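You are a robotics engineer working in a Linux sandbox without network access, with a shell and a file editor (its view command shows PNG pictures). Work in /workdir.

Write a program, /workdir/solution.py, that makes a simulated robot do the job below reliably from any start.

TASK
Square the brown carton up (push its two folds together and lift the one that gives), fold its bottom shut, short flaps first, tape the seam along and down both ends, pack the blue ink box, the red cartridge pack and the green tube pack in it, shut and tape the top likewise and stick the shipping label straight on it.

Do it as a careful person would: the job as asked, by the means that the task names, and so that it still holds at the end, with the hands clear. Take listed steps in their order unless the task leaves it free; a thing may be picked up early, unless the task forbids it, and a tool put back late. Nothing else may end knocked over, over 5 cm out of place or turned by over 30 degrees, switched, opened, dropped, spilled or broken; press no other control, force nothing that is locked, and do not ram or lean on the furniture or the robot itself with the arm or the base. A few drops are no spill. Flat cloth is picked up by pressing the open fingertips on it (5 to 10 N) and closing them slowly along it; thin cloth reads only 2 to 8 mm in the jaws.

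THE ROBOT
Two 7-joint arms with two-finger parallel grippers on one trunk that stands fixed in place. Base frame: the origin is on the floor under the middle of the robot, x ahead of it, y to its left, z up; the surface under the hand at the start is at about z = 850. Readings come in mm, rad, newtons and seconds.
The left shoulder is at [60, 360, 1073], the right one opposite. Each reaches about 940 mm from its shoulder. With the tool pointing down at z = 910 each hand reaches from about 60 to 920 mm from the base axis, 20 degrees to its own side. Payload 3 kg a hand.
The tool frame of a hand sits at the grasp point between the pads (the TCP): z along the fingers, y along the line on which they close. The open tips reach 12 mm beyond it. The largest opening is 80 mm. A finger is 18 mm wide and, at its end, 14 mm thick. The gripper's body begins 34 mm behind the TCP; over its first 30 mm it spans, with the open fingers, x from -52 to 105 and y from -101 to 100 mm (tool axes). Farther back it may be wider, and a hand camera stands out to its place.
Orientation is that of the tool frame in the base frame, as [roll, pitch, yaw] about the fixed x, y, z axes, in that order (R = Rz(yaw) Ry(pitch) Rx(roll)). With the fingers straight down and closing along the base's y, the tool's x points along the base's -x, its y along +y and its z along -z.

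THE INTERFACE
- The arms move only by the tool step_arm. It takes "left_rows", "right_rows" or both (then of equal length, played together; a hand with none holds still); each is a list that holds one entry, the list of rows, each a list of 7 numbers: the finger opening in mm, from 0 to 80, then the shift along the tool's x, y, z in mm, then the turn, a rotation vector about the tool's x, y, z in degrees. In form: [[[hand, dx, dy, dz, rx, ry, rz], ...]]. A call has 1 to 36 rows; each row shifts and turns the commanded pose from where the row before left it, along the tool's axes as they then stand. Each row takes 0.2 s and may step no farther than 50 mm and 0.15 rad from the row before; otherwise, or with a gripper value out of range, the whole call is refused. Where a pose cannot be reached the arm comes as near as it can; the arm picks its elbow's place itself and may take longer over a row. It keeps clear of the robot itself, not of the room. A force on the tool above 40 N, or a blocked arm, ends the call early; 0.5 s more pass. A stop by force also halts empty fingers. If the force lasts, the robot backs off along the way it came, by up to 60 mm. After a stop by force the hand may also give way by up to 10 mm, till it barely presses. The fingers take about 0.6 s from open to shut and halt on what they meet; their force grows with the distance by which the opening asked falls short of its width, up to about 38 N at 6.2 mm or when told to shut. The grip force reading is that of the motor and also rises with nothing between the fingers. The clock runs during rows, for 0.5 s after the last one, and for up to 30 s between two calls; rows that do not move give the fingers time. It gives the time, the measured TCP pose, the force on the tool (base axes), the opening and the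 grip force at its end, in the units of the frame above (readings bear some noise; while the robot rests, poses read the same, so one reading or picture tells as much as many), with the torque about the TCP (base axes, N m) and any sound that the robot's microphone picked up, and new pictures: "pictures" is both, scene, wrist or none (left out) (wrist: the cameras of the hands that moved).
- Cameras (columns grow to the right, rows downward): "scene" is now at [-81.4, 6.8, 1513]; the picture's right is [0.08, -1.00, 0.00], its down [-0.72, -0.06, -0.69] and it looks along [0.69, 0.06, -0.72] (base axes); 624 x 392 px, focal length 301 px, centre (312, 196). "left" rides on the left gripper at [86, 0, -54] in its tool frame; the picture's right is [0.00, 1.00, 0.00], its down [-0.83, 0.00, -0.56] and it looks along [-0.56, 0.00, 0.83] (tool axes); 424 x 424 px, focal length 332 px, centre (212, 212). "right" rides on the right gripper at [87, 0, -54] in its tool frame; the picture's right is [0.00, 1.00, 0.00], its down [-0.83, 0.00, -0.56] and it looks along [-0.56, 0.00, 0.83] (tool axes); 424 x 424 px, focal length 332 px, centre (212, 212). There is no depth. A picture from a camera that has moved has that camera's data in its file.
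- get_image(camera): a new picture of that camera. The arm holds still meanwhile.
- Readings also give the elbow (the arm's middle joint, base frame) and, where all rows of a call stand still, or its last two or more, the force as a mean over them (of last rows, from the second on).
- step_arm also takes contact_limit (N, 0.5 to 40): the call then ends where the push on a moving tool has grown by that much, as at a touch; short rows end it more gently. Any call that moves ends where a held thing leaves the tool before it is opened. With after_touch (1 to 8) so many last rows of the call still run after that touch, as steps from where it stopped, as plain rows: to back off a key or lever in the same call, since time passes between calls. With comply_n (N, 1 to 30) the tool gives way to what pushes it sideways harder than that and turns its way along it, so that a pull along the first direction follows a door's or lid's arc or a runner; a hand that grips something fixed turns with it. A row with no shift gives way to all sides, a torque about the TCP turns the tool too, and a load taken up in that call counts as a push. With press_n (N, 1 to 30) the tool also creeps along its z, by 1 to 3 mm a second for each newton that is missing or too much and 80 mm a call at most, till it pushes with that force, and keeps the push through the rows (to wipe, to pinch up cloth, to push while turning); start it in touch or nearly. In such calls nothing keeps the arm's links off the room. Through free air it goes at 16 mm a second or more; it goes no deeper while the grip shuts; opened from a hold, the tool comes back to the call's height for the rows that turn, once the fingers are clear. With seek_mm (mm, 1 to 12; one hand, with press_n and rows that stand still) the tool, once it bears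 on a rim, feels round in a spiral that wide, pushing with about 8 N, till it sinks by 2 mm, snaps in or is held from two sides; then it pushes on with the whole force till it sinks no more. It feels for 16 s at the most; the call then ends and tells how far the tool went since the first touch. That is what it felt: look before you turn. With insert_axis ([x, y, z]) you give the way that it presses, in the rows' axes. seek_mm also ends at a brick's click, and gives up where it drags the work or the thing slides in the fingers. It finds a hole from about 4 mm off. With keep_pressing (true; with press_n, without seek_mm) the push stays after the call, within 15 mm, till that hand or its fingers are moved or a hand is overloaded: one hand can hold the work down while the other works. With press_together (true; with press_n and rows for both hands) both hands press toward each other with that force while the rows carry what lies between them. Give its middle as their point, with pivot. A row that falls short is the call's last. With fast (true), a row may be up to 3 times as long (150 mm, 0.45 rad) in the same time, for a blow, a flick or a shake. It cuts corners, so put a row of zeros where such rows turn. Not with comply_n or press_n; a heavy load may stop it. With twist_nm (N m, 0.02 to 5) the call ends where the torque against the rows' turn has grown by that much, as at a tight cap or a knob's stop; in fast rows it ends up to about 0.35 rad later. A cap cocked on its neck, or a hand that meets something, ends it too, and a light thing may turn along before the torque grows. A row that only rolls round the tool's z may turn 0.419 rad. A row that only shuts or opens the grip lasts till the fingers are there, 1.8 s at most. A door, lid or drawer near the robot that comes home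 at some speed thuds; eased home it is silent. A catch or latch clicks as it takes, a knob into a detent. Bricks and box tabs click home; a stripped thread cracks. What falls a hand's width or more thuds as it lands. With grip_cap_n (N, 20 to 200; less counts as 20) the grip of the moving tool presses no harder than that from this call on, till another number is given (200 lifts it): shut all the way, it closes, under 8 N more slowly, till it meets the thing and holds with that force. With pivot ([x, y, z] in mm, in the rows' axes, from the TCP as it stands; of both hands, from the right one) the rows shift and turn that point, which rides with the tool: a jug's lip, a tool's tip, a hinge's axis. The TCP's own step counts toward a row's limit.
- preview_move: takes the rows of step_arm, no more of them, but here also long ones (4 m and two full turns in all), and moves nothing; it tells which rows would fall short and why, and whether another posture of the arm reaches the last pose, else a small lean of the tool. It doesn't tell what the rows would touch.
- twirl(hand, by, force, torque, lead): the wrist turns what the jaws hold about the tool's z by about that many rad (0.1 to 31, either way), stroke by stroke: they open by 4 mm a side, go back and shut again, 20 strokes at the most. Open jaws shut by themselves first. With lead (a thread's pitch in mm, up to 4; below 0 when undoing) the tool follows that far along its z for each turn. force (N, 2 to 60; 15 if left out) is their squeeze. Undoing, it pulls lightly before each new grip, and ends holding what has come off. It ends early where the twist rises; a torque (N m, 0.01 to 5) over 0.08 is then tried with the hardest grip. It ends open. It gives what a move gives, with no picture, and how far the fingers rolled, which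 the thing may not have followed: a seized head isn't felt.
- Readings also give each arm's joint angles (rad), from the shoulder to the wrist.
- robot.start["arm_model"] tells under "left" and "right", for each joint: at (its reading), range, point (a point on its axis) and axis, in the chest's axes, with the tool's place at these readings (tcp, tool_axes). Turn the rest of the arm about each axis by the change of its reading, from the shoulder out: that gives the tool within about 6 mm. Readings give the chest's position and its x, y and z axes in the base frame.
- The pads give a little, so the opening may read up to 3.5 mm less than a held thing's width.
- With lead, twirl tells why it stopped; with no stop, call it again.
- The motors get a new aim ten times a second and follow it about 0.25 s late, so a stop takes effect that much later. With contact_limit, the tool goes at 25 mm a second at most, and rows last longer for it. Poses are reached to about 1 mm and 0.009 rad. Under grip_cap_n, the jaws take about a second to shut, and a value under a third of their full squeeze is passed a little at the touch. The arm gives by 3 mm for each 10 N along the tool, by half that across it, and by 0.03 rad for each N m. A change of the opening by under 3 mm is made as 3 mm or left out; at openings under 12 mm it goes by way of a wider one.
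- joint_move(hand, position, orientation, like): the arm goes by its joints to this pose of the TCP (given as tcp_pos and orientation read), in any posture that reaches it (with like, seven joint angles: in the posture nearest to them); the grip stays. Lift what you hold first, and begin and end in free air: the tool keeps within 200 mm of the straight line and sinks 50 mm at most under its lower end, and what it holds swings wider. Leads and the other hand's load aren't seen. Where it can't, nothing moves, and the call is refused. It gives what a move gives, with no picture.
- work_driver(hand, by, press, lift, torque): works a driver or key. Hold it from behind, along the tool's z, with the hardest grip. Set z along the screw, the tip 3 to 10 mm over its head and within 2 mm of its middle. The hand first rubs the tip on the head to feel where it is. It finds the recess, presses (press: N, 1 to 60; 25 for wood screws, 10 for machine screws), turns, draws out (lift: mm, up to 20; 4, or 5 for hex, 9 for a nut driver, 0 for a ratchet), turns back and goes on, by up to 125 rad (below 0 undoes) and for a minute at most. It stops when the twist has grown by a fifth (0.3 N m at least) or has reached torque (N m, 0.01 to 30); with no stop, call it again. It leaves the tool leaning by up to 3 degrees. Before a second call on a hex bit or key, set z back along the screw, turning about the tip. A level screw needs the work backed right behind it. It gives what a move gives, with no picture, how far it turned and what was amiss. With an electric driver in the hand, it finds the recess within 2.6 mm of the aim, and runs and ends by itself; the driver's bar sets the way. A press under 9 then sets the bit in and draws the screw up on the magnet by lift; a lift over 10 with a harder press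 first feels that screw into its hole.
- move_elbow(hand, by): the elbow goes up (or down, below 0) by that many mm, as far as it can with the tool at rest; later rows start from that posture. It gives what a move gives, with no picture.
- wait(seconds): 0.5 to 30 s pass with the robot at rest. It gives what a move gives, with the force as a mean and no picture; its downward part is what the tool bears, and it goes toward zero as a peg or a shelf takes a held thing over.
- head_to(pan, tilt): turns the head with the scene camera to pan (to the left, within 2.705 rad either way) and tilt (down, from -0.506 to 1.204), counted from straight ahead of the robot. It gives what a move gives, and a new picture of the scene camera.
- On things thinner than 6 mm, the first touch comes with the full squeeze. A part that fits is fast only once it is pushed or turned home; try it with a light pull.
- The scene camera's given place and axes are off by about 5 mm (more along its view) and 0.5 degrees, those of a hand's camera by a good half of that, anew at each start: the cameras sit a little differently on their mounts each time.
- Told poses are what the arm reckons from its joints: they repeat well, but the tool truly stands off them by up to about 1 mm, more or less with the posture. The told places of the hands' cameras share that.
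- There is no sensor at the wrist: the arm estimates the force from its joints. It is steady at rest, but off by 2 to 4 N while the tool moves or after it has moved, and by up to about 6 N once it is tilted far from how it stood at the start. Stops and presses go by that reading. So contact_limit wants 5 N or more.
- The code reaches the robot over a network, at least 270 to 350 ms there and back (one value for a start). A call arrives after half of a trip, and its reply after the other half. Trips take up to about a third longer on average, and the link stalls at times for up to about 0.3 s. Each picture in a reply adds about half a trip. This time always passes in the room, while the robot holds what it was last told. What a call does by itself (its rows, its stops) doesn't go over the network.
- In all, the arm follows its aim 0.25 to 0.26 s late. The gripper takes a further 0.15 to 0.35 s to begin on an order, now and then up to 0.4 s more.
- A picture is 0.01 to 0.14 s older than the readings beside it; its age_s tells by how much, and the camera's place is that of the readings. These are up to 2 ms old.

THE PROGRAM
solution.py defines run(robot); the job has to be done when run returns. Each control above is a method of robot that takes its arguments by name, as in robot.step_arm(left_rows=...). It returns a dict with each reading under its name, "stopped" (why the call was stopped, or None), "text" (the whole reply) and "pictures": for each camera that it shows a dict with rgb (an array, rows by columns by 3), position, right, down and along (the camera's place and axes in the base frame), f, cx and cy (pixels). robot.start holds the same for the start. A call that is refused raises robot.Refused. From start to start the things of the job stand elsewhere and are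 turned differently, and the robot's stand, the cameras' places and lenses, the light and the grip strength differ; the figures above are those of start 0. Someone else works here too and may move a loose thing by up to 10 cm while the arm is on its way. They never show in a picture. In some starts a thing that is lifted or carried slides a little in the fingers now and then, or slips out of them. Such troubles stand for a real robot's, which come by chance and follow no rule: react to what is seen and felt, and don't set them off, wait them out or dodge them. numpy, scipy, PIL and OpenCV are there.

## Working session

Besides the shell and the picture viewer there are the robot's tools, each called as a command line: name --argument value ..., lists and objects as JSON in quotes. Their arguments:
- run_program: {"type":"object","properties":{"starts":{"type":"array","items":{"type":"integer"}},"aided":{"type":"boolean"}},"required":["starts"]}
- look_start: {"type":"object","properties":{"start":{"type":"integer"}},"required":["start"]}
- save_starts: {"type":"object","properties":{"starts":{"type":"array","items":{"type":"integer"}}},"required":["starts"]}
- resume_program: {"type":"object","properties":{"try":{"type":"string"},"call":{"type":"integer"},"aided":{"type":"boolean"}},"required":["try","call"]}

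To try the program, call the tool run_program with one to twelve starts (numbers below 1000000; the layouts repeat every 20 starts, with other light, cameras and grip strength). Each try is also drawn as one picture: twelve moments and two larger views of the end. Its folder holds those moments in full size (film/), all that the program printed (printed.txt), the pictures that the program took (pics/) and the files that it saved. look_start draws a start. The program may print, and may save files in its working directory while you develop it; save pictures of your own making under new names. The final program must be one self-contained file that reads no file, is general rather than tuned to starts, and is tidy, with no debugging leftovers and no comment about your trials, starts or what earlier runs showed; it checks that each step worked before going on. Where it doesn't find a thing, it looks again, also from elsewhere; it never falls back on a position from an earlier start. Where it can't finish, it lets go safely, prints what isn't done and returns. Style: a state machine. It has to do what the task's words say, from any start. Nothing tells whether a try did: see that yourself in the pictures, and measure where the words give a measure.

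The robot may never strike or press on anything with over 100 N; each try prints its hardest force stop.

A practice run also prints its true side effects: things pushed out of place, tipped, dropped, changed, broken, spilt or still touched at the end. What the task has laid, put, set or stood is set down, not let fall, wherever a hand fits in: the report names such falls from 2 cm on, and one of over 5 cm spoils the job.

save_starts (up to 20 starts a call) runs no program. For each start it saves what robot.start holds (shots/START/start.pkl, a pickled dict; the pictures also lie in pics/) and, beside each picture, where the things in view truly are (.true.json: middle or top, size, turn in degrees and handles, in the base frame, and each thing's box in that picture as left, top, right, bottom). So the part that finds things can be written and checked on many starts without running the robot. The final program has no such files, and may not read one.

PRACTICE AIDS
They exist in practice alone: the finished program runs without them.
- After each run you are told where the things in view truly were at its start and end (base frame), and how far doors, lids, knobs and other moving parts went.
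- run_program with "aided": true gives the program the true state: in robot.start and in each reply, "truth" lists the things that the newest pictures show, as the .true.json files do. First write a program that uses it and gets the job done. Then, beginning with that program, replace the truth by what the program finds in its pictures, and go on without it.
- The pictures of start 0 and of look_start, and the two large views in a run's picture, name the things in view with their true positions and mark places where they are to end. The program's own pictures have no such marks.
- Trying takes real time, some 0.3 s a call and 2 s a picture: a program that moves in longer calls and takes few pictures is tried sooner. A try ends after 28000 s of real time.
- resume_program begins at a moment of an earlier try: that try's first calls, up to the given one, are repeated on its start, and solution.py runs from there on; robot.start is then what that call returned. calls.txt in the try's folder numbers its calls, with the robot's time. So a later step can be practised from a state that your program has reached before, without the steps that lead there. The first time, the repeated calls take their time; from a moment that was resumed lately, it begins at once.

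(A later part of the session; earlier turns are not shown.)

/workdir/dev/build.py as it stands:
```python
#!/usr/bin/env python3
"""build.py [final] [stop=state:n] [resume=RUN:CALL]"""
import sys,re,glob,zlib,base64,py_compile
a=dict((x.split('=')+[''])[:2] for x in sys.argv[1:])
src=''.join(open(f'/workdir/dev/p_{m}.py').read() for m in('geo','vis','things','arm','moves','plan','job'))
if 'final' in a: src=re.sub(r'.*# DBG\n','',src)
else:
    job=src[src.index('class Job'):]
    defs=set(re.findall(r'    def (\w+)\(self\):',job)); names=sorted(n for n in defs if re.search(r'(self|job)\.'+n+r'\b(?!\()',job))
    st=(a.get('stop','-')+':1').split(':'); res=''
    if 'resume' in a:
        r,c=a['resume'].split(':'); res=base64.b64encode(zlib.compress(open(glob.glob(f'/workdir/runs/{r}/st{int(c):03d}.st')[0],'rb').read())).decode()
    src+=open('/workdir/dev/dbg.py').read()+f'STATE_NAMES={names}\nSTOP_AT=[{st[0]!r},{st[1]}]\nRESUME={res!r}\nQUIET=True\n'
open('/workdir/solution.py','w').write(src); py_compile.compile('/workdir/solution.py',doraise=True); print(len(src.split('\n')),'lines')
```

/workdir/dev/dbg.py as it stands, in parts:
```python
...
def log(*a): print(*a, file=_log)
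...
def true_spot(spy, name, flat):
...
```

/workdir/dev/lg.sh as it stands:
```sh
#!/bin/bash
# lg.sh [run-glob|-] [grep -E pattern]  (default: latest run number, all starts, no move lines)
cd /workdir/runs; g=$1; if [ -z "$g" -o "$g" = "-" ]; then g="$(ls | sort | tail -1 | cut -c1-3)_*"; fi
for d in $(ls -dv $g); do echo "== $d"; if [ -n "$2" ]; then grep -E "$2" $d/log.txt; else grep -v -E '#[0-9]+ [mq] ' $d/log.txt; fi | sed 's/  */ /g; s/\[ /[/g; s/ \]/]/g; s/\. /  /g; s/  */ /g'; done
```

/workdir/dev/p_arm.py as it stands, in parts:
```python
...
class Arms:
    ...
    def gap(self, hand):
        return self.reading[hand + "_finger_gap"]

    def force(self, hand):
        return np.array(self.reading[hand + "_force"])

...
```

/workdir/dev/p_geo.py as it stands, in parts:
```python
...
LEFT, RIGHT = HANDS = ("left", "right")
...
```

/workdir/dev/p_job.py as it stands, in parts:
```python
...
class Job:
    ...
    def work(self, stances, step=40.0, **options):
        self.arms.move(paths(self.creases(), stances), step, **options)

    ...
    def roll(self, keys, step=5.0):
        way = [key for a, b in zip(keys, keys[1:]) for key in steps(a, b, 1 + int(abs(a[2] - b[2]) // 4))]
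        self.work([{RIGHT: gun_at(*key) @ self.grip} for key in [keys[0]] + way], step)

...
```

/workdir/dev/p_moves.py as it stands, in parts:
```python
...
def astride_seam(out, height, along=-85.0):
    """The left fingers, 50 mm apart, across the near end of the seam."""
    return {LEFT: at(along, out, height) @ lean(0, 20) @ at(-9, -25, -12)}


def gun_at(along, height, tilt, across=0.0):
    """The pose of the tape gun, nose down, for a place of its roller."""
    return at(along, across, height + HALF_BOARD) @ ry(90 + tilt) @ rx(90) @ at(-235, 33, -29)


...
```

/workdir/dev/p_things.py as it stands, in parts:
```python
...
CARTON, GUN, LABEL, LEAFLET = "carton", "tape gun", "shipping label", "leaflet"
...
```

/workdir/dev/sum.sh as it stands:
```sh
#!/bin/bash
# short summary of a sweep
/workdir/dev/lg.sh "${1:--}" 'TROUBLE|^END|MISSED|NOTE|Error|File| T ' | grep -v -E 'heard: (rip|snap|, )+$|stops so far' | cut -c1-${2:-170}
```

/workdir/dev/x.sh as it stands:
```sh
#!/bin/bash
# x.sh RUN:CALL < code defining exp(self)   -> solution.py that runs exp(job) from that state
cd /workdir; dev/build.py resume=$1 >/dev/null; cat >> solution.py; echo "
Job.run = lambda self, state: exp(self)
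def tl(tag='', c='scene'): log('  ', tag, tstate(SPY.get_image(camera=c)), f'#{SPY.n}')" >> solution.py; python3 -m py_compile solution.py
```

run_program --starts '[40,41,42,45,46,48,51,56]' --aided true

```text
start 40: the program ran to its end; ended at 16 s after 7 calls; force stops 0; side effects: none; picture: runs/046_start40/film.png
truly, at the start (base frame, mm): brown carton middle [608.0, 75.0, 852.0], turned -49.0 degrees; blue ink box middle [320.0, 234.0, 872.0], turned 150.0 degrees; brown carton inside top [573.0, 44.0, 928.0], turned -49.0 degrees; red cartridge pack middle [424.0, 131.0, 867.0], turned 59.0 degrees; green tube pack middle [477.0, 273.0, 863.0], turned -42.0 degrees; shipping label middle [925.0, -390.0, 925.0], turned -16.0 degrees; brown carton back bottom flap middle [639.0, -98.0, 861.0], turned to 0.0 degrees (shut 90.0, open 0.0); brown carton back wall middle [708.0, -37.0, 861.0], turned to 178.0 degrees (shut 90.0, open 0.0); brown carton front bottom flap middle [540.0, 15.0, 852.0], turned to 0.0 degrees (shut 90.0, open 0.0); brown carton left bottom flap middle [520.0, 44.0, 858.0], turned to 0.0 degrees (shut 90.0, open 0.0); brown carton left top flap middle [651.0, 159.0, 858.0], turned to 0.0 degrees (shut 90.0, open 0.0); red tape gun middle [837.0, -170.0, 879.0], turned 54.0 degrees; brown carton left wall middle [585.0, 102.0, 858.0], turned to 2.0 degrees (shut 90.0, open 0.0); brown carton back top flap middle [776.0, 23.0, 861.0], turned to 0.0 degrees (shut 90.0, open 0.0); brown carton front top flap middle [677.0, 136.0, 852.0], turned to 0.0 degrees (shut 90.0, open 0.0)
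truly, at the end (base frame, mm): brown carton middle [608.0, 75.0, 852.0], turned -49.0 degrees; blue ink box middle [320.0, 234.0, 872.0], turned 150.0 degrees; brown carton inside top [573.0, 44.0, 928.0], turned -49.0 degrees; red cartridge pack middle [424.0, 131.0, 867.0], turned 59.0 degrees; green tube pack middle [477.0, 273.0, 863.0], turned -42.0 degrees; shipping label middle [925.0, -390.0, 925.0], turned -16.0 degrees; red tape gun middle [837.0, -170.0, 879.0], turned 54.0 degrees; brown carton right wall middle [731.0, -64.0, 854.0], turned to 2.0 degrees (shut 90.0, open 0.0); brown carton right bottom flap middle [665.0, -121.0, 854.0], turned to -0.0 degrees (shut 90.0, open 0.0); brown carton left wall middle [585.0, 102.0, 858.0], turned to 2.0 degrees (shut 90.0, open 0.0); brown carton back wall middle [708.0, -37.0, 861.0], turned to 178.0 degrees (shut 90.0, open 0.0); brown carton back bottom flap middle [639.0, -98.0, 861.0], turned to 0.0 degrees (shut 90.0, open 0.0); brown carton left bottom flap middle [520.0, 44.0, 858.0], turned to 0.0 degrees (shut 90.0, open 0.0); brown carton left top flap middle [651.0, 159.0, 858.0], turned to 0.0 degrees (shut 90.0, open 0.0); brown carton right top flap middle [796.0, -6.0, 854.0], turned to -0.0 degrees (shut 90.0, open 0.0); brown carton back top flap middle [776.0, 23.0, 861.0], turned to 0.0 degrees (shut 90.0, open 0.0)
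truly, parts that move: brown carton back bottom flap turns from 90 (shut) to 0 (open) degrees: 0 at the start, 0 to 0 on the way, 0 at the end; brown carton back wall turns from 90 (shut) to 0 (open) degrees: 178 at the start, 178 to 178 on the way, 178 at the end; brown carton front bottom flap turns from 90 (shut) to 0 (open) degrees: 0 at the start, 0 to 0 on the way, 0 at the end; brown carton left bottom flap turns from 90 (shut) to 0 (open) degrees: 0 at the start, 0 to 0 on the way, 0 at the end; brown carton left top flap turns from 90 (shut) to 0 (open) degrees: 0 at the start, 0 to 0 on the way, 0 at the end; brown carton left wall turns from 90 (shut) to 0 (open) degrees: 2 at the start, 2 to 2 on the way, 2 at the end; brown carton back top flap turns from 90 (shut) to 0 (open) degrees: 0 at the start, 0 to 0 on the way, 0 at the end; brown carton front top flap turns from 90 (shut) to 0 (open) degrees: 0 at the start, 0 to 0 on the way, 0 at the end

start 41: the program ran to its end; ended at 271 s after 91 calls; force stops 0; side effects: none; picture: runs/046_start41/film.png
truly, at the start (base frame, mm): brown carton middle [550.0, 25.0, 852.0], turned -90.0 degrees; blue ink box middle [444.0, 206.0, 872.0], turned -87.0 degrees; brown carton inside top [503.0, 25.0, 928.0], turned -90.0 degrees; red cartridge pack middle [683.0, 176.0, 867.0], turned 10.0 degrees; green tube pack middle [662.0, 341.0, 863.0], turned 179.0 degrees; shipping label middle [575.0, -490.0, 925.0], turned -90.0 degrees; brown carton back top flap middle [641.0, -125.0, 861.0], turned to 0.0 degrees (shut 90.0, open 0.0); brown carton back wall middle [550.0, -125.0, 861.0], turned to 178.0 degrees (shut 90.0, open 0.0); brown carton left top flap middle [637.0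, 60.0, 858.0], turned to 0.0 degrees (shut 90.0, open 0.0); brown carton left wall middle [550.0, 60.0, 858.0], turned to 2.0 degrees (shut 90.0, open 0.0); brown carton left bottom flap middle [463.0, 60.0, 858.0], turned to 0.0 degrees (shut 90.0, open 0.0); brown carton back bottom flap middle [459.0, -125.0, 861.0], turned to 0.0 degrees (shut 90.0, open 0.0); brown carton front top flap middle [641.0, 25.0, 852.0], turned to 0.0 degrees (shut 90.0, open 0.0); red tape gun middle [569.0, -351.0, 879.0], turned 10.0 degrees; brown carton front bottom flap middle [459.0, 25.0, 852.0], turned to 0.0 degrees (shut 90.0, open 0.0); carton leaflet middle [919.0, -20.0, 983.0], turned -90.0 degrees
truly, at the end (base frame, mm): brown carton middle [559.0, 48.0, 979.0], turned 171.0 degrees; blue ink box middle [444.0, 206.0, 872.0], turned -87.0 degrees; brown carton inside top [546.0, -27.0, 1026.0], turned 171.0 degrees; red cartridge pack middle [683.0, 176.0, 867.0], turned 10.0 degrees; green tube pack middle [662.0, 341.0, 863.0], turned 179.0 degrees; shipping label middle [575.0, -490.0, 925.0], turned -90.0 degrees; brown carton front bottom flap middle [554.0, 19.0, 1056.0], turned to 50.8 degrees (shut 90.0, open 0.0); brown carton back bottom flap middle [539.0, -75.0, 1058.0], turned to 47.9 degrees (shut 90.0, open 0.0); brown carton left bottom flap middle [619.0, -39.0, 1030.0], turned to 86.9 degrees (shut 90.0, open 0.0); brown carton right bottom flap middle [474.0, -16.0, 1030.0], turned to 87.1 degrees (shut 90.0, open 0.0); brown carton right wall middle [436.0, -10.0, 979.0], turned to 90.1 degrees (shut 90.0, open 0.0); brown carton left wall middle [657.0, -46.0, 979.0], turned to 90.1 degrees (shut 90.0, open 0.0); brown carton back wall middle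 [534.0, -103.0, 979.0], turned to 89.9 degrees (shut 90.0, open 0.0); brown carton right top flap middle [436.0, -9.0, 892.0], turned to -0.0 degrees (shut 90.0, open 0.0); brown carton left top flap middle [657.0, -46.0, 892.0], turned to 0.0 degrees (shut 90.0, open 0.0); brown carton front top flap middle [558.0, 48.0, 888.0], turned to 0.9 degrees (shut 90.0, open 0.0)
truly, parts that move: brown carton back top flap turns from 90 (shut) to 0 (open) degrees: 0 at the start, -0.1 to 1.5 on the way, 0.8 at the end; brown carton back wall turns from 90 (shut) to 0 (open) degrees: 178 at the start, 53.3 to 178 on the way, 89.9 at the end; brown carton left top flap turns from 90 (shut) to 0 (open) degrees: 0 at the start, 0 to 0 on the way, 0 at the end; brown carton left wall turns from 90 (shut) to 0 (open) degrees: 2 at the start, 2 to 126.7 on the way, 90.1 at the end; brown carton left bottom flap turns from 90 (shut) to 0 (open) degrees: 0 at the start, 0 to 90 on the way, 86.9 at the end; brown carton back bottom flap turns from 90 (shut) to 0 (open) degrees: 0 at the start, 0 to 90 on the way, 47.9 at the end; brown carton front top flap turns from 90 (shut) to 0 (open) degrees: 0 at the start, 0 to 2.5 on the way, 0.9 at the end; brown carton front bottom flap turns from 90 (shut) to 0 (open) degrees: 0 at the start, 0 to 90.3 on the way, 50.8 at the end

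start 42: the program ran to its end; ended at 276 s after 100 calls; force stops 0; side effects: ord carton right is still touched; picture: runs/046_start42/film.png
truly, at the start (base frame, mm): brown carton middle [566.0, 8.0, 852.0], turned -81.0 degrees; blue ink box middle [498.0, 349.0, 872.0], turned -20.0 degrees; brown carton inside top [520.0, 0.0, 928.0], turned -81.0 degrees; red cartridge pack middle [495.0, 196.0, 867.0], turned 104.0 degrees; green tube pack middle [622.0, 354.0, 863.0], turned 90.0 degrees; shipping label middle [603.0, -513.0, 925.0], turned -90.0 degrees; brown carton back bottom flap middle [501.0, -155.0, 861.0], turned to 0.0 degrees (shut 90.0, open 0.0); brown carton back wall middle [591.0, -140.0, 861.0], turned to 178.0 degrees (shut 90.0, open 0.0); brown carton front bottom flap middle [476.0, -7.0, 852.0], turned to 0.0 degrees (shut 90.0, open 0.0); brown carton back top flap middle [681.0, -125.0, 861.0], turned to 0.0 degrees (shut 90.0, open 0.0); brown carton left bottom flap middle [474.0, 28.0, 858.0], turned to 0.0 degrees (shut 90.0, open 0.0); brown carton left wall middle [561.0, 42.0, 858.0], turned to 2.0 degrees (shut 90.0, open 0.0); brown carton left top flap middle [647.0, 56.0, 858.0], turned to 0.0 degrees (shut 90.0, open 0.0); brown carton front top flap middle [656.0, 22.0, 852.0], turned to 0.0 degrees (shut 90.0, open 0.0); red tape gun middle [660.0, -338.0, 879.0], turned 10.0 degrees; carton leaflet middle [860.0, 35.0, 983.0], turned -70.0 degrees
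truly, at the end (base frame, mm): brown carton middle [203.0, 108.0, 846.0], turned 175.0 degrees; blue ink box middle [498.0, 349.0, 872.0], turned -20.0 degrees; red cartridge pack middle [495.0, 196.0, 867.0], turned 104.0 degrees; green tube pack middle [622.0, 354.0, 863.0], turned 90.0 degrees; shipping label middle [603.0, -513.0, 925.0], turned -90.0 degrees; label feeder middle [629.0, -513.0, 887.0], turned -90.0 degrees; red tape gun middle [666.0, -336.0, 879.0], turned 10.0 degrees
truly, parts that move: brown carton back bottom flap turns from 90 (shut) to 0 (open) degrees: 0 at the start, 0 to 90.3 on the way, 88.7 at the end; brown carton back wall turns from 90 (shut) to 0 (open) degrees: 178 at the start, 53.5 to 178 on the way, 87.8 at the end; brown carton front bottom flap turns from 90 (shut) to 0 (open) degrees: 0 at the start, 0 to 90.3 on the way, 88.7 at the end; brown carton back top flap turns from 90 (shut) to 0 (open) degrees: 0 at the start, -0.2 to 1.4 on the way, 1.3 at the end; brown carton left bottom flap turns from 90 (shut) to 0 (open) degrees: 0 at the start, 0 to 90 on the way, 89.6 at the end; brown carton left wall turns from 90 (shut) to 0 (open) degrees: 2 at the start, 2 to 126.5 on the way, 92.1 at the end; brown carton left top flap turns from 90 (shut) to 0 (open) degrees: 0 at the start, 0 to 0 on the way, 0 at the end; brown carton front top flap turns from 90 (shut) to 0 (open) degrees: 0 at the start, -0.7 to 0.2 on the way, -0.2 at the end

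start 45: the program ran to its end; ended at 254 s after 91 calls; force stops 0; side effects: none; picture: runs/046_start45/film.png
truly, at the start (base frame, mm): brown carton middle [561.0, 35.0, 852.0], turned -77.0 degrees; blue ink box middle [512.0, 299.0, 872.0], turned 72.0 degrees; brown carton inside top [515.0, 24.0, 928.0], turned -77.0 degrees; red cartridge pack middle [706.0, 225.0, 867.0], turned 116.0 degrees; green tube pack middle [599.0, 319.0, 863.0], turned -93.0 degrees; shipping label middle [588.0, -520.0, 925.0], turned -116.0 degrees; brown carton back wall middle [595.0, -112.0, 861.0], turned to 178.0 degrees (shut 90.0, open 0.0); brown carton back bottom flap middle [506.0, -132.0, 861.0], turned to 0.0 degrees (shut 90.0, open 0.0); brown carton back top flap middle [684.0, -91.0, 861.0], turned to 0.0 degrees (shut 90.0, open 0.0); red tape gun middle [547.0, -330.0, 879.0], turned 17.0 degrees; brown carton front bottom flap middle [472.0, 14.0, 852.0], turned to 0.0 degrees (shut 90.0, open 0.0); brown carton left wall middle [553.0, 69.0, 858.0], turned to 2.0 degrees (shut 90.0, open 0.0); brown carton left bottom flap middle [468.0, 49.0, 858.0], turned to 0.0 degrees (shut 90.0, open 0.0); brown carton front top flap middle [650.0, 55.0, 852.0], turned to 0.0 degrees (shut 90.0, open 0.0); brown carton left top flap middle [639.0, 88.0, 858.0], turned to 0.0 degrees (shut 90.0, open 0.0); carton leaflet middle [919.0, -92.0, 983.0], turned -89.0 degrees
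truly, at the end (base frame, mm): brown carton middle [555.0, 47.0, 979.0], turned 170.0 degrees; blue ink box middle [513.0, 298.0, 872.0], turned 72.0 degrees; brown carton inside top [542.0, -29.0, 1026.0], turned 170.0 degrees; red cartridge pack middle [706.0, 225.0, 867.0], turned 116.0 degrees; green tube pack middle [599.0, 319.0, 863.0], turned -93.0 degrees; shipping label middle [588.0, -520.0, 925.0], turned -116.0 degrees; brown carton front bottom flap middle [550.0, 17.0, 1055.0], turned to 52.7 degrees (shut 90.0, open 0.0); brown carton back bottom flap middle [540.0, -76.0, 1056.0], turned to 52.0 degrees (shut 90.0, open 0.0); brown carton left bottom flap middle [617.0, -43.0, 1029.0], turned to 88.7 degrees (shut 90.0, open 0.0); brown carton right bottom flap middle [473.0, -15.0, 1029.0], turned to 88.7 degrees (shut 90.0, open 0.0); brown carton left wall middle [655.0, -48.0, 979.0], turned to 92.1 degrees (shut 90.0, open 0.0); brown carton right wall middle [435.0, -10.0, 979.0], turned to 92.1 degrees (shut 90.0, open 0.0); brown carton back wall middle [535.0, -105.0, 979.0], turned to 87.9 degrees (shut 90.0, open 0.0); brown carton left top flap middle [655.0, -48.0, 892.0], turned to 0.0 degrees (shut 90.0, open 0.0); brown carton right top flap middle [435.0, -10.0, 892.0], turned to -0.0 degrees (shut 90.0, open 0.0); brown carton front top flap middle [555.0, 47.0, 888.0], turned to 0.2 degrees (shut 90.0, open 0.0)
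truly, parts that move: brown carton back wall turns from 90 (shut) to 0 (open) degrees: 178 at the start, 52 to 178 on the way, 87.9 at the end; brown carton back bottom flap turns from 90 (shut) to 0 (open) degrees: 0 at the start, 0 to 90.2 on the way, 52 at the end; brown carton back top flap turns from 90 (shut) to 0 (open) degrees: 0 at the start, 0 to 1.1 on the way, 0.9 at the end; brown carton front bottom flap turns from 90 (shut) to 0 (open) degrees: 0 at the start, 0 to 90.3 on the way, 52.7 at the end; brown carton left wall turns from 90 (shut) to 0 (open) degrees: 2 at the start, 2 to 128 on the way, 92.1 at the end; brown carton left bottom flap turns from 90 (shut) to 0 (open) degrees: 0 at the start, 0 to 90 on the way, 88.7 at the end; brown carton front top flap turns from 90 (shut) to 0 (open) degrees: 0 at the start, -1.3 to 0.6 on the way, 0.2 at the end; brown carton left top flap turns from 90 (shut) to 0 (open) degrees: 0 at the start, 0 to 0 on the way, 0 at the end

start 46: the program ran to its end; ended at 197 s after 74 calls; force stops 0; side effects: ord carton right is still touched; picture: runs/046_start46/film.png
truly, at the start (base frame, mm): brown carton middle [536.0, -13.0, 852.0], turned -81.0 degrees; blue ink box middle [422.0, 240.0, 872.0], turned -62.0 degrees; brown carton inside top [489.0, -20.0, 928.0], turned -81.0 degrees; red cartridge pack middle [542.0, 350.0, 867.0], turned 86.0 degrees; green tube pack middle [742.0, 349.0, 863.0], turned 116.0 degrees; shipping label middle [609.0, -518.0, 925.0], turned -91.0 degrees; red tape gun middle [578.0, -366.0, 879.0], turned -3.0 degrees; brown carton back wall middle [559.0, -161.0, 861.0], turned to 178.0 degrees (shut 90.0, open 0.0); brown carton back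 top flap middle [649.0, -147.0, 861.0], turned to 0.0 degrees (shut 90.0, open 0.0); brown carton back bottom flap middle [469.0, -175.0, 861.0], turned to 0.0 degrees (shut 90.0, open 0.0); brown carton front top flap middle [626.0, 1.0, 852.0], turned to 0.0 degrees (shut 90.0, open 0.0); label feeder middle [635.0, -518.0, 887.0], turned -91.0 degrees; brown carton front bottom flap middle [446.0, -27.0, 852.0], turned to 0.0 degrees (shut 90.0, open 0.0); brown carton left wall middle [531.0, 22.0, 858.0], turned to 2.0 degrees (shut 90.0, open 0.0); brown carton left top flap middle [617.0, 35.0, 858.0], turned to 0.0 degrees (shut 90.0, open 0.0); brown carton left bottom flap middle [444.0, 8.0, 858.0], turned to 0.0 degrees (shut 90.0, open 0.0)
truly, at the end (base frame, mm): brown carton middle [210.0, 102.0, 843.0], turned 173.0 degrees; blue ink box middle [422.0, 240.0, 872.0], turned -62.0 degrees; brown carton inside top [164.0, 25.0, 856.0], turned 173.0 degrees; red cartridge pack middle [542.0, 350.0, 867.0], turned 86.0 degrees; green tube pack middle [742.0, 349.0, 863.0], turned 116.0 degrees; shipping label middle [609.0, -518.0, 925.0], turned -91.0 degrees; red tape gun middle [643.0, -60.0, 879.0], turned 133.0 degrees; brown carton left top flap middle [331.0, 20.0, 917.0], turned to 0.0 degrees (shut 90.0, open 0.0); brown carton left wall middle [249.0, 20.0, 947.0], turned to 92.3 degrees (shut 90.0, open 0.0); brown carton front top flap middle [295.0, 102.0, 811.0], turned to 0.2 degrees (shut 90.0, open 0.0); brown carton back top flap middle [295.0, -51.0, 811.0], turned to 1.3 degrees (shut 90.0, open 0.0); carton leaflet middle [895.0, 21.0, 983.0], turned -80.0 degrees; brown carton left bottom flap middle [189.0, 20.0, 929.0], turned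 to 89.6 degrees (shut 90.0, open 0.0); brown carton back wall middle [210.0, -52.0, 843.0], turned to 87.7 degrees (shut 90.0, open 0.0); brown carton back bottom flap middle [159.0, -14.0, 863.0], turned to 88.4 degrees (shut 90.0, open 0.0); brown carton front bottom flap middle [158.0, 64.0, 860.0], turned to 88.4 degrees (shut 90.0, open 0.0)
truly, parts that move: brown carton back wall turns from 90 (shut) to 0 (open) degrees: 178 at the start, 53.2 to 178 on the way, 87.7 at the end; brown carton back top flap turns from 90 (shut) to 0 (open) degrees: 0 at the start, -0.1 to 1.4 on the way, 1.3 at the end; brown carton back bottom flap turns from 90 (shut) to 0 (open) degrees: 0 at the start, 0 to 90 on the way, 88.4 at the end; brown carton front top flap turns from 90 (shut) to 0 (open) degrees: 0 at the start, -0.1 to 0.7 on the way, 0.2 at the end; brown carton front bottom flap turns from 90 (shut) to 0 (open) degrees: 0 at the start, 0 to 90 on the way, 88.4 at the end; brown carton left wall turns from 90 (shut) to 0 (open) degrees: 2 at the start, 2 to 126.8 on the way, 92.3 at the end; brown carton left top flap turns from 90 (shut) to 0 (open) degrees: 0 at the start, 0 to 0 on the way, 0 at the end; brown carton left bottom flap turns from 90 (shut) to 0 (open) degrees: 0 at the start, 0 to 89.7 on the way, 89.6 at the end

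start 48: the program ran to its end; ended at 267 s after 100 calls; force stops 0; side effects: ord carton right is still touched; picture: runs/046_start48/film.png
truly, at the start (base frame, mm): brown carton middle [540.0, -37.0, 852.0], turned -69.0 degrees; blue ink box middle [592.0, 147.0, 872.0], turned 19.0 degrees; brown carton inside top [496.0, -55.0, 928.0], turned -69.0 degrees; red cartridge pack middle [510.0, 265.0, 867.0], turned -87.0 degrees; green tube pack middle [647.0, 235.0, 863.0], turned 3.0 degrees; shipping label middle [559.0, -632.0, 925.0], turned -75.0 degrees; brown carton back bottom flap middle [510.0, -210.0, 861.0], turned to 0.0 degrees (shut 90.0, open 0.0); brown carton back wall middle [595.0, -177.0, 861.0], turned to 178.0 degrees (shut 90.0, open 0.0); brown carton front bottom flap middle [455.0, -71.0, 852.0], turned to 0.0 degrees (shut 90.0, open 0.0); brown carton left bottom flap middle [446.0, -36.0, 858.0], turned to 0.0 degrees (shut 90.0, open 0.0); brown carton left top flap middle [609.0, 27.0, 858.0], turned to 0.0 degrees (shut 90.0, open 0.0); brown carton left wall middle [528.0, -5.0, 858.0], turned to 2.0 degrees (shut 90.0, open 0.0); brown carton back top flap middle [680.0, -144.0, 861.0], turned to 0.0 degrees (shut 90.0, open 0.0); brown carton front top flap middle [625.0, -4.0, 852.0], turned to 0.0 degrees (shut 90.0, open 0.0); red tape gun middle [682.0, -398.0, 879.0], turned -7.0 degrees
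truly, at the end (base frame, mm): brown carton middle [233.0, 123.0, 827.0], turned 177.0 degrees; blue ink box middle [592.0, 147.0, 872.0], turned 19.0 degrees; red cartridge pack middle [510.0, 265.0, 867.0], turned -87.0 degrees; green tube pack middle [647.0, 235.0, 863.0], turned 3.0 degrees; shipping label middle [559.0, -632.0, 925.0], turned -75.0 degrees; label feeder middle [585.0, -625.0, 887.0], turned -75.0 degrees; red tape gun middle [692.0, -398.0, 879.0], turned -6.0 degrees
truly, parts that move: brown carton back bottom flap turns from 90 (shut) to 0 (open) degrees: 0 at the start, 0 to 90.3 on the way, 89 at the end; brown carton back wall turns from 90 (shut) to 0 (open) degrees: 178 at the start, 53.3 to 178 on the way, 87.9 at the end; brown carton front bottom flap turns from 90 (shut) to 0 (open) degrees: 0 at the start, 0 to 90.3 on the way, 88.5 at the end; brown carton left bottom flap turns from 90 (shut) to 0 (open) degrees: 0 at the start, 0 to 90 on the way, 89.6 at the end; brown carton left top flap turns from 90 (shut) to 0 (open) degrees: 0 at the start, 0 to 1.2 on the way, 1.2 at the end; brown carton left wall turns from 90 (shut) to 0 (open) degrees: 2 at the start, 2 to 126.7 on the way, 92 at the end; brown carton back top flap turns from 90 (shut) to 0 (open) degrees: 0 at the start, -0.1 to 1.1 on the way, 0.8 at the end; brown carton front top flap turns from 90 (shut) to 0 (open) degrees: 0 at the start, -0.2 to 0 on the way, 0 at the end

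start 51: the program ran to its end; ended at 266 s after 100 calls; force stops 0; side effects: ord carton right is still touched; picture: runs/046_start51/film.png
truly, at the start (base frame, mm): blue ink box middle [465.0, 211.0, 872.0], turned 147.0 degrees; brown carton inside top [398.0, 4.0, 928.0], turned -79.0 degrees; red cartridge pack middle [649.0, 214.0, 867.0], turned 161.0 degrees; green tube pack middle [749.0, 355.0, 863.0], turned 177.0 degrees; shipping label middle [542.0, -521.0, 925.0], turned -69.0 degrees; red tape gun middle [599.0, -305.0, 879.0], turned 11.0 degrees; brown carton back top flap middle [562.0, -118.0, 861.0], turned to 0.0 degrees (shut 90.0, open 0.0); brown carton back wall middle [472.0, -135.0, 861.0], turned to 178.0 degrees (shut 90.0, open 0.0); brown carton back bottom flap middle [382.0, -152.0, 861.0], turned to 0.0 degrees (shut 90.0, open 0.0); brown carton front top flap middle [534.0, 29.0, 852.0], turned to 0.0 degrees (shut 90.0, open 0.0); brown carton left top flap middle [524.0, 63.0, 858.0], turned to 0.0 degrees (shut 90.0, open 0.0); brown carton left wall middle [438.0, 47.0, 858.0], turned to 2.0 degrees (shut 90.0, open 0.0); label feeder middle [566.0, -511.0, 887.0], turned -69.0 degrees; brown carton front bottom flap middle [354.0, -4.0, 852.0], turned to 0.0 degrees (shut 90.0, open 0.0); brown carton left bottom flap middle [352.0, 31.0, 858.0], turned to 0.0 degrees (shut 90.0, open 0.0); carton leaflet middle [908.0, 13.0, 983.0], turned -84.0 degrees
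truly, at the end (base frame, mm): brown carton middle [209.0, 101.0, 843.0], turned 174.0 degrees; blue ink box middle [465.0, 210.0, 872.0], turned 147.0 degrees; red cartridge pack middle [649.0, 214.0, 867.0], turned 161.0 degrees; green tube pack middle [749.0, 355.0, 863.0], turned 177.0 degrees; shipping label middle [542.0, -521.0, 925.0], turned -69.0 degrees; label feeder middle [566.0, -511.0, 887.0], turned -69.0 degrees; red tape gun middle [610.0, -302.0, 879.0], turned 11.0 degrees
truly, parts that move: brown carton back top flap turns from 90 (shut) to 0 (open) degrees: 0 at the start, -0.1 to 1.8 on the way, 1.2 at the end; brown carton back wall turns from 90 (shut) to 0 (open) degrees: 178 at the start, 53.6 to 178 on the way, 87.8 at the end; brown carton back bottom flap turns from 90 (shut) to 0 (open) degrees: 0 at the start, 0 to 90.3 on the way, 88.8 at the end; brown carton front top flap turns from 90 (shut) to 0 (open) degrees: 0 at the start, -0.4 to 0.1 on the way, -0.1 at the end; brown carton left top flap turns from 90 (shut) to 0 (open) degrees: 0 at the start, 0 to 0 on the way, 0 at the end; brown carton left wall turns from 90 (shut) to 0 (open) degrees: 2 at the start, 2 to 126.4 on the way, 92.1 at the end; brown carton front bottom flap turns from 90 (shut) to 0 (open) degrees: 0 at the start, 0 to 90.3 on the way, 88.8 at the end; brown carton left bottom flap turns from 90 (shut) to 0 (open) degrees: 0 at the start, 0 to 90 on the way, 89.6 at the end

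start 56: the program ran to its end; ended at 54 s after 25 calls; force stops 1, the hardest at 40 N; side effects: ord carton right is still touched; ord carton back is still touched; ord carton left is still touched; picture: runs/046_start56/film.png
truly, at the start (base frame, mm): blue ink box middle [495.0, 309.0, 872.0], turned -2.0 degrees; brown carton inside top [306.0, 47.0, 928.0], turned -75.0 degrees; red cartridge pack middle [590.0, 172.0, 867.0], turned 165.0 degrees; green tube pack middle [642.0, 327.0, 863.0], turned 53.0 degrees; shipping label middle [420.0, -525.0, 925.0], turned -112.0 degrees; carton leaflet middle [779.0, -44.0, 983.0], turned -95.0 degrees; red tape gun middle [465.0, -322.0, 879.0], turned 4.0 degrees; brown carton back top flap middle [479.0, -60.0, 861.0], turned to 0.0 degrees (shut 90.0, open 0.0); brown carton left top flap middle [426.0, 117.0, 858.0], turned to 0.0 degrees (shut 90.0, open 0.0); brown carton front top flap middle [440.0, 84.0, 852.0], turned to 0.0 degrees (shut 90.0, open 0.0); brown carton back wall middle [391.0, -84.0, 861.0], turned to 178.0 degrees (shut 90.0, open 0.0); brown carton left wall middle [342.0, 94.0, 858.0], turned to 2.0 degrees (shut 90.0, open 0.0)
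truly, at the end (base frame, mm): brown carton middle [439.0, 67.0, 854.0], turned -63.0 degrees; brown carton inside top [397.0, 47.0, 932.0], turned -63.0 degrees; red cartridge pack middle [591.0, 173.0, 867.0], turned 165.0 degrees; green tube pack middle [642.0, 327.0, 863.0], turned 53.0 degrees; shipping label middle [420.0, -525.0, 925.0], turned -112.0 degrees; brown carton left wall middle [420.0, 107.0, 890.0], turned to 25.9 degrees (shut 90.0, open 0.0); brown carton right wall middle [519.0, -92.0, 889.0], turned to 25.9 degrees (shut 90.0, open 0.0); brown carton left bottom flap middle [341.0, 67.0, 892.0], turned to 0.0 degrees (shut 90.0, open 0.0); brown carton right bottom flap middle [441.0, -131.0, 891.0], turned to -0.0 degrees (shut 90.0, open 0.0); brown carton back wall middle [500.0, -52.0, 925.0], turned to 154.1 degrees (shut 90.0, open 0.0); brown carton back bottom flap middle [418.0, -93.0, 927.0], turned to 0.0 degrees (shut 90.0, open 0.0); brown carton front bottom flap middle [357.0, 26.0, 856.0], turned to 0.1 degrees (shut 90.0, open 0.0); brown carton left top flap middle [498.0, 146.0, 889.0], turned to 0.0 degrees (shut 90.0, open 0.0); red tape gun middle [465.0, -322.0, 879.0], turned 4.0 degrees; brown carton front top flap middle [520.0, 108.0, 853.0], turned to 0.1 degrees (shut 90.0, open 0.0); brown carton back top flap middle [581.0, -11.0, 924.0], turned to 0.0 degrees (shut 90.0, open 0.0)
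truly, parts that move: brown carton back top flap turns from 90 (shut) to 0 (open) degrees: 0 at the start, 0 to 0 on the way, 0 at the end; brown carton left top flap turns from 90 (shut) to 0 (open) degrees: 0 at the start, 0 to 0 on the way, 0 at the end; brown carton front top flap turns from 90 (shut) to 0 (open) degrees: 0 at the start, 0 to 0.1 on the way, 0.1 at the end; brown carton back wall turns from 90 (shut) to 0 (open) degrees: 178 at the start, 154.1 to 178 on the way, 154.1 at the end; brown carton left wall turns from 90 (shut) to 0 (open) degrees: 2 at the start, 2 to 25.9 on the way, 25.9 at the end; brown carton left bottom flap turns from 90 (shut) to 0 (open) degrees: 0 at the start, 0 to 0 on the way, 0 at the end; brown carton front bottom flap turns from 90 (shut) to 0 (open) degrees: 0 at the start, 0 to 0.1 on the way, 0.1 at the end; brown carton back bottom flap turns from 90 (shut) to 0 (open) degrees: 0 at the start, 0 to 0 on the way, 0 at the end
```

```bash
cd /workdir && dev/sum.sh
```

```text
== 046_start40
 #6 T right hand out of reach, approached as far as the arm can: row 18 (row 18: the arm is stretched; short by 29.0 mm and 0.14 rad)
TROUBLE make_room a pose is out of reach
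END #7 t16
== 046_start41
 #90 T left hand out of reach, approached as far as the arm can: row 8 (row 8: the arm is stretched; short by 26.0 mm and 0.122 rad)
TROUBLE inspect_seam a pose is out of reach
END #91 t270
== 046_start42
TROUBLE inspect_seam not found: carton
END #100 t275
== 046_start45
 #90 T left hand out of reach, approached as far as the arm can: row 7 (row 7: the arm is stretched; short by 4.0 mm and 0.017 rad)
TROUBLE inspect_seam a pose is out of reach
END #91 t253
== 046_start46
 #73 T heard: thud
 #73 T stopped in row 7 (right hand): the held thing left the tool; the commanded pose is now the measured one
TROUBLE tape stopped in row 7 (right hand): the held thing left the tool; the commanded pose is now the measured one
END #74 t197
== 046_start48
TROUBLE inspect_seam not found: carton
END #100 t265
== 046_start51
TROUBLE inspect_seam not found: carton
END #100 t264
== 046_start56
 #24 T stopped in row 16 (left hand): the force on the tool passed its limit at 40 N (the readings are from after the stop); the commanded pose is now the measured one
TROUBLE square_up stopped in row 16 (left hand): the force on the tool passed its limit at 40 N (the readings are from after the stop); the commanded pose is now the me
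END #25 t54
```

```bash
cd /workdir && dev/lg.sh 046_start42 '^[A-Z]| (m|T|sight) ' | sed -n '/^SHUT/,/^RETURN/p' | grep -E 'sight|^[A-Z]|#(6[3-9]|7[0-9])' ; dev/lg.sh 046_start41 '^[A-Z]| (m|T|sight) ' | sed -n '/^TAPE/,/^RETURN/p'
```

```text
SHUT #39 t102
 #44 sight carton [551.1 -32 -9.8] err [-0.4 -0.5 -0.3] bw=92 rw=88 lw=88 
 #56 sight carton [542.5 -33 -8.8] err [-2 -1 -0.1] rbf=90 rw=90 fbf=89 bbf=89 bw=90 lbf=90 ftf=-1 btf=1 lw=90 
TAKE_GUN #56 t159
 #60 sight tape gun [569.8 -370.7 10.2] err [-1.2 0.3 0.2] 
 #63 m r[614.5 -363.7 893.2] F[0.9 0.1 4.4] g21.8
 #65 m r[614 -364.1 1013.5] F[2.1 0.3 -3.8] g21.8
TAPE #65 t176
 #66 m r[646.3 -236.7 1266.5] F[3.6 0.5 -3.8] g21.8
 #67 m r[744.8 -79.7 1247.3] F[5 1.5 -3.2] g21.8
 #69 m r[761.4 -82.9 1155.5] F[3.6 0.9 -2.9] g21.8
 #70 T heard: rip, rip, rip
 #70 m r[651.9 -67.3 1231.9] F[13 0.1 5.3] g26.5
 #71 m r[604.9 -60 1230.7] F[11.7 -0.6 2.6] g31.6
 #72 T heard: snap
 #72 m l[543.3 30.5 1062.3] F[0.6 2.3 0.7] g50.0
 #73 m l[543.2 30.3 1046.8] F[1 2.8 0.2] g80.0
 #74 m r[442 -31.8 1226.4] F[3.1 1 -3.2] g21.8
 #75 m r[306.3 -10.3 1179.2] F[4.3 -0.2 -2.3] g21.8
 #76 m r[307.7 -11.3 1132.9] F[4.5 0.7 -2.9] g21.8
 #77 m r[309.7 -11.2 1151.7] F[3.5 1.6 -4.5] g21.8
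 #78 m r[378.5 -21.6 1283.9] F[4.5 0.9 -3.8] g21.8
 #79 m l[556.5 121.7 1166.9] F[1.5 1.5 -0.1] g80.0
RETURN_GUN #80 t233
TAPE #65 t185
 #66 m r[646 -233.3 1268.7] F[3 -2.1 -2.7] g22.0
 #67 m r[744.6 -75.9 1251.] F[1.4 -2.7 -2.7] g22.0
 #69 m r[761.3 -78.7 1158.] F[1.9 -1.4 -2.3] g22.0
 #70 m r[648.6 -60.8 1229.8] F[5.7 -2 1.1] g22.0
 #71 m r[601.8 -53.7 1229.3] F[6.3 -1.3 0.5] g22.0
 #72 m l[541.2 33 1063.6] F[0.1 1.5 0.7] g49.7
 #73 m l[541 32.4 1048.] F[-0.1 -0.4 1.3] g79.9
 #74 m r[441.6 -28.2 1229.6] F[5.5 -1.3 2.1] g22.0
 #75 m r[305.5 -6.3 1181.] F[2.9 -0.6 -1.9] g22.0
 #76 m r[307.5 -6.4 1134.2] F[0.6 2.2 -2.6] g22.0
 #77 m r[309.7 -7.1 1154.1] F[2.5 -2.2 -4.4] g22.3
 #78 m r[378.1 -18.4 1285.6] F[2.7 -0.3 -3.1] g22.0
 #79 m l[556 123.8 1167.6] F[0.1 0.5 -1.2] g79.9
RETURN_GUN #80 t242
```

View /workdir/runs/046_start42/film.png

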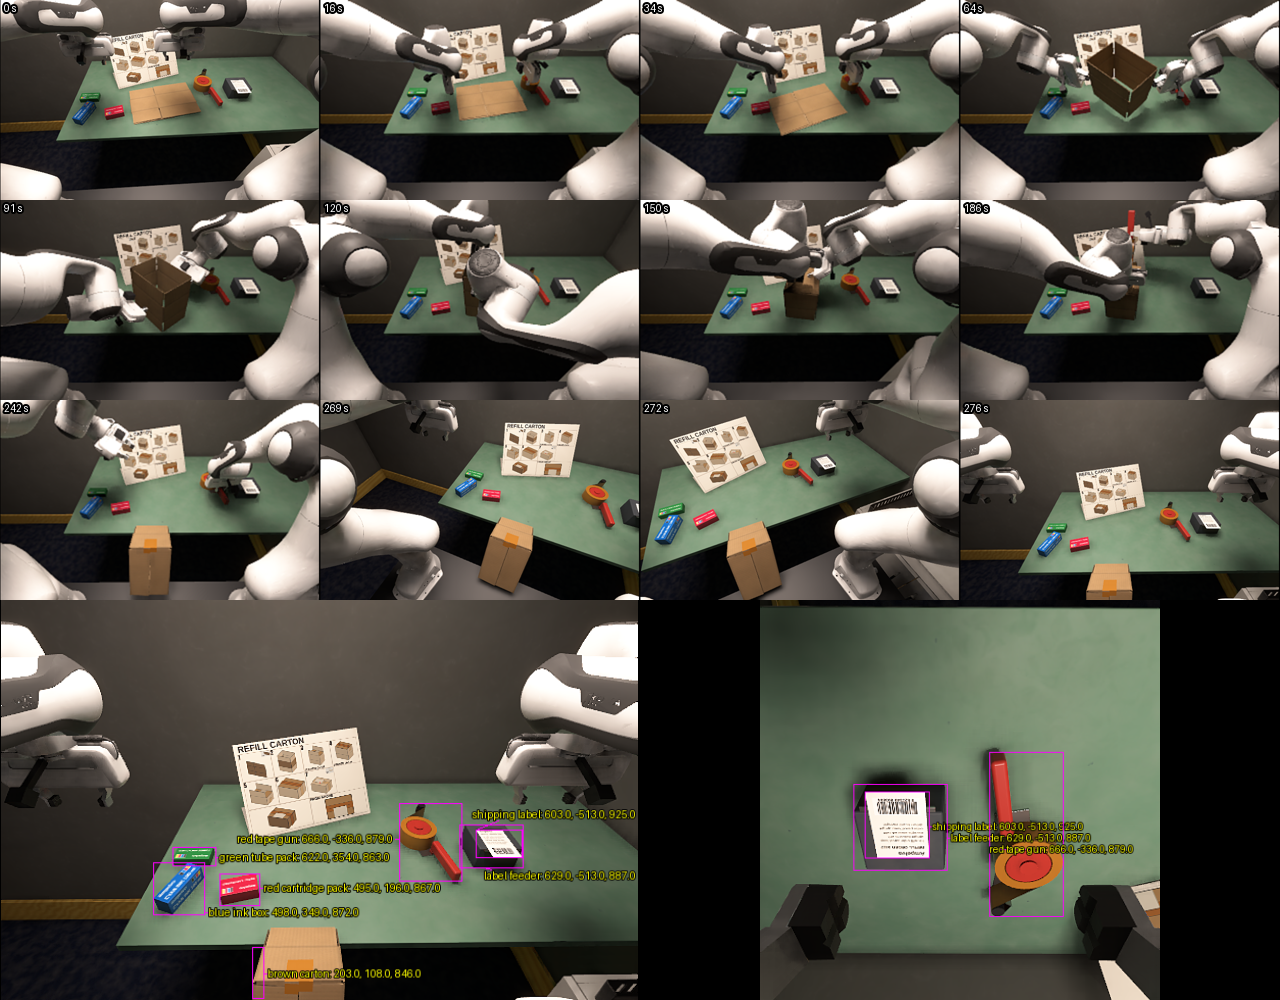

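```bash
cd /workdir; for s in 41 45 48; do dev/lg.sh 046_start$s '#(5[346]|60|69|7[01]) (m|sight|T)' | sed -E 's/(bw|lw|rw)=[0-9]+ //g'; done; dev/lg.sh 046_start56 'place|sight|#2[1-4] [mq]'; dev/lg.sh 046_start40 '#6 '
```

```text
== 046_start41
 #53 m l[468.8 -17.8 1050.] F[1.4 -0.6 5.7] g49.7
 #54 m r[581.3 -108.6 1095.7] F[0.8 0.1 1.7] g79.9
 #56 sight carton [542.8 -29.6 -9.] err [-1.7 -0.6 0.3] rbf=90 bbf=86 fbf=87 lbf=90 btf=1 
 #60 sight tape gun [480.5 -384.7 10.9] err [0.5 -0.7 0.9] 
 #69 m r[761.3 -78.7 1158.] F[1.9 -1.4 -2.3] g22.0
 #70 m r[648.6 -60.8 1229.8] F[5.7 -2 1.1] g22.0
 #71 m r[601.8 -53.7 1229.3] F[6.3 -1.3 0.5] g22.0
== 046_start45
 #53 m l[470.8 -16 1048.5] F[-1.9 -1.7 6.] g49.6
 #54 m r[580.8 -110.2 1096.2] F[0.8 1 -0.2] g79.5
 #56 sight carton [544.5 -30.3 -10.1] err [1 -0.8 -0.5] rbf=90 fbf=89 bbf=89 lbf=90 btf=1 
 #60 sight tape gun [464.7 -374.3 17.3] err [1.7 -0.3 0.3] 
 #69 m r[762.9 -72.1 1155.3] F[0.5 -0.1 -2.7] g21.8
 #70 m r[650.1 -52.3 1228.] F[3.8 0.2 -3.] g22.1
 #71 m r[604 -43.7 1228.2] F[3.1 -0.8 -2.3] g22.1
== 046_start48
 #53 m l[470.1 -17.5 1048.2] F[0.6 -0.6 6.8] g49.7
 #54 m r[579.4 -111.6 1094.] F[3.8 -0.1 -5.9] g79.9
 #56 sight carton [542.7 -33.5 -10.9] err [-2.8 -2.5 -1.7] rbf=90 bbf=89 fbf=89 lbf=90 btf=1 
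 #60 sight tape gun [585.6 -403.9 -6.6] err [-1.4 0.1 0.4] 
 #69 m r[760.1 -78.2 1157.3] F[1.5 0.6 -11.7] g21.9
 #70 T heard: rip, rip, rip, rip
 #70 m r[650.1 -58.5 1234.3] F[10.3 -0.7 -2.2] g27.8
 #71 m r[604.7 -50.4 1231.6] F[11.7 -1.8 -7.5] g34.0
== 046_start56
 #7 sight carton [369.4 -10.2 15.8] err [-1.8 1.6 0.2] lw=2 rw=2 bw=178 
 place_for_squaring [469.4 9.8 27.8] 1.9s
 #17 sight carton [470.4 9.2 26.7] err [0.4 2.4 -0.3] lw=2 rw=2 bw=178 
 place_for_squaring [470.4 9.2 26.7] 0.1s
 #20 sight carton [470.4 9.2 26.6] err [0.4 2.4 -0.4] lw=2 rw=2 bw=178 
 place_for_standing [460 -10 0.] 0.5s
 #21 m l[355.5 179 919.8] F[0.5 0.3 -0.1] g15.7 | r[536.9 -185.5 925.] F[1.3 -0.1 -2.3] g16.1
 #21 q l[0.3, -0.36, 0.29, 2.91, 0.28, 0.54, -0.76] | r[0.31, 0.11, 0.02, 2.34, 0.16, 0.71, -1.83]
 #22 m l[355.7 177.2 864.8] F[0.3 0.4 0.1] g15.7 | r[536.5 -184.6 868.9] F[-0.4 -2.4 0.1] g16.1
 #22 q l[0.29, -0.15, 0.31, 2.92, 0.27, 0.3, -0.76] | r[0.31, 0.23, 0.03, 2.36, 0.19, 0.58, -1.86]
 #23 m l[359.1 170.1 864.] F[-8.8 15.6 2.4] g15.7 | r[533.1 -178.2 869.9] F[6.8 -17.4 -2.4] g16.1
 #23 q l[0.28, -0.12, 0.32, 2.9, 0.23, 0.32, -0.72] | r[0.32, 0.23, 0.03, 2.37, 0.18, 0.57, -1.83]
 #24 m l[361.9 165 863.8] F[-2.6 2.9 0.1] g15.4 | r[529.8 -171.2 936.3] F[0.9 -2.2 -0.1] g16.1
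 #24 q l[0.46, -0.1, 0.22, 2.92, 0.7, 0.18, -1.11] | r[0.32, 0.08, 0.04, 2.35, 0.15, 0.73, -1.78]
== 046_start40
 #6 T right hand out of reach, approached as far as the arm can: row 18 (row 18: the arm is stretched; short by 29.0 mm and 0.14 rad)
 #6 m l[512.3 161.9 1199.4] F[0.8 1.3 -1.7] g80.0 | r[745.1 -139.9 1198.3] F[0.7 -1.1 0.4] g80.0
 #6 q l[0.15, -0.26, 0.22, 2.03, 0.09, 1.3, -0.49] | r[0.24, 0.8, 0.15, 0.52, -0.05, 1.84, -1.83]
```

```bash
cd /workdir && dev/x.sh 046_start41:65 <<'E'
def exp(self):
    A=self.arms
    def rep(k):
        p=SPY.get_image(camera='right'); g=SPY.truth['red tape gun']
        log('  ',k,'F',A.force(RIGHT),'L',A.force(LEFT),A.gap(RIGHT),true_spot(SPY,CARTON,0),A.heard); A.heard=''
    SPY.get_image(camera='scene')
    self.work([{RIGHT: gun_at(100, 45, 0, -170) @ self.grip},{RIGHT: gun_at(140, 35, 10) @ self.grip}], 30, settle=2)
    self.roll([(138, -50, 16)], 20)
    for x in (132,129,126,123,120,117,114,111):
        self.roll([(x,-50,16)]*3); rep(x)
    self.roll([(135,-50,16),(135,-50,24)])
    self.work([astride_seam(25,-4)],2,settle=2)
    for x in (132,129,126,123,120,117,114):
        self.roll([(x,-50,24)]*3); rep(x)
E
```

```text
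(no output)
```

resume_program --try "046_start41" --call 65 --aided true

```text
start 41: the program ran to its end; ended at 233 s after 35 calls; force stops 0; side effects: ord carton back bottom is still touched; ord carton front bottom is still touched; ord gun is still touched; picture: runs/047_start41/film.png
truly, at the start (base frame, mm): brown carton middle [550.0, 25.0, 852.0], turned -90.0 degrees; blue ink box middle [444.0, 206.0, 872.0], turned -87.0 degrees; brown carton inside top [503.0, 25.0, 928.0], turned -90.0 degrees; red cartridge pack middle [683.0, 176.0, 867.0], turned 10.0 degrees; green tube pack middle [662.0, 341.0, 863.0], turned 179.0 degrees; shipping label middle [575.0, -490.0, 925.0], turned -90.0 degrees; brown carton back top flap middle [641.0, -125.0, 861.0], turned to 0.0 degrees (shut 90.0, open 0.0); brown carton back wall middle [550.0, -125.0, 861.0], turned to 178.0 degrees (shut 90.0, open 0.0); brown carton left top flap middle [637.0, 60.0, 858.0], turned to 0.0 degrees (shut 90.0, open 0.0); brown carton left wall middle [550.0, 60.0, 858.0], turned to 2.0 degrees (shut 90.0, open 0.0); brown carton left bottom flap middle [463.0, 60.0, 858.0], turned to 0.0 degrees (shut 90.0, open 0.0); brown carton back bottom flap middle [459.0, -125.0, 861.0], turned to 0.0 degrees (shut 90.0, open 0.0); brown carton front top flap middle [641.0, 25.0, 852.0], turned to 0.0 degrees (shut 90.0, open 0.0); red tape gun middle [569.0, -351.0, 879.0], turned 10.0 degrees; brown carton front bottom flap middle [459.0, 25.0, 852.0], turned to 0.0 degrees (shut 90.0, open 0.0); carton leaflet middle [919.0, -20.0, 983.0], turned -90.0 degrees
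truly, at the end (base frame, mm): brown carton middle [550.0, 47.0, 982.0], turned 172.0 degrees; blue ink box middle [444.0, 206.0, 872.0], turned -87.0 degrees; red cartridge pack middle [683.0, 176.0, 867.0], turned 10.0 degrees; green tube pack middle [662.0, 341.0, 863.0], turned 179.0 degrees; shipping label middle [575.0, -490.0, 925.0], turned -90.0 degrees; brown carton right wall middle [429.0, -13.0, 979.0], turned to 90.1 degrees (shut 90.0, open 0.0); red tape gun middle [764.0, -57.0, 1096.0], turned 148.0 degrees; brown carton back bottom flap middle [533.0, -67.0, 1035.0], turned to 89.6 degrees (shut 90.0, open 0.0); brown carton front bottom flap middle [543.0, 9.0, 1035.0], turned to 90.0 degrees (shut 90.0, open 0.0); brown carton right top flap middle [431.0, -13.0, 891.0], turned to -0.0 degrees (shut 90.0, open 0.0); brown carton front top flap middle [553.0, 47.0, 891.0], turned to -0.7 degrees (shut 90.0, open 0.0); brown carton left wall middle [650.0, -45.0, 985.0], turned to 90.1 degrees (shut 90.0, open 0.0); brown carton left top flap middle [652.0, -45.0, 898.0], turned to 0.0 degrees (shut 90.0, open 0.0); carton leaflet middle [919.0, -20.0, 983.0], turned -90.0 degrees
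truly, parts that move: brown carton back top flap turns from 90 (shut) to 0 (open) degrees: 0 at the start, -0.1 to 1.5 on the way, 1.3 at the end; brown carton back wall turns from 90 (shut) to 0 (open) degrees: 178 at the start, 53.3 to 178 on the way, 89.9 at the end; brown carton left top flap turns from 90 (shut) to 0 (open) degrees: 0 at the start, 0 to 0 on the way, 0 at the end; brown carton left wall turns from 90 (shut) to 0 (open) degrees: 2 at the start, 2 to 126.7 on the way, 90.1 at the end; brown carton left bottom flap turns from 90 (shut) to 0 (open) degrees: 0 at the start, 0 to 89.7 on the way, 89.7 at the end; brown carton back bottom flap turns from 90 (shut) to 0 (open) degrees: 0 at the start, 0 to 90 on the way, 89.6 at the end; brown carton front top flap turns from 90 (shut) to 0 (open) degrees: 0 at the start, -0.8 to 0.4 on the way, -0.7 at the end; brown carton front bottom flap turns from 90 (shut) to 0 (open) degrees: 0 at the start, 0 to 90 on the way, 90 at the end
```

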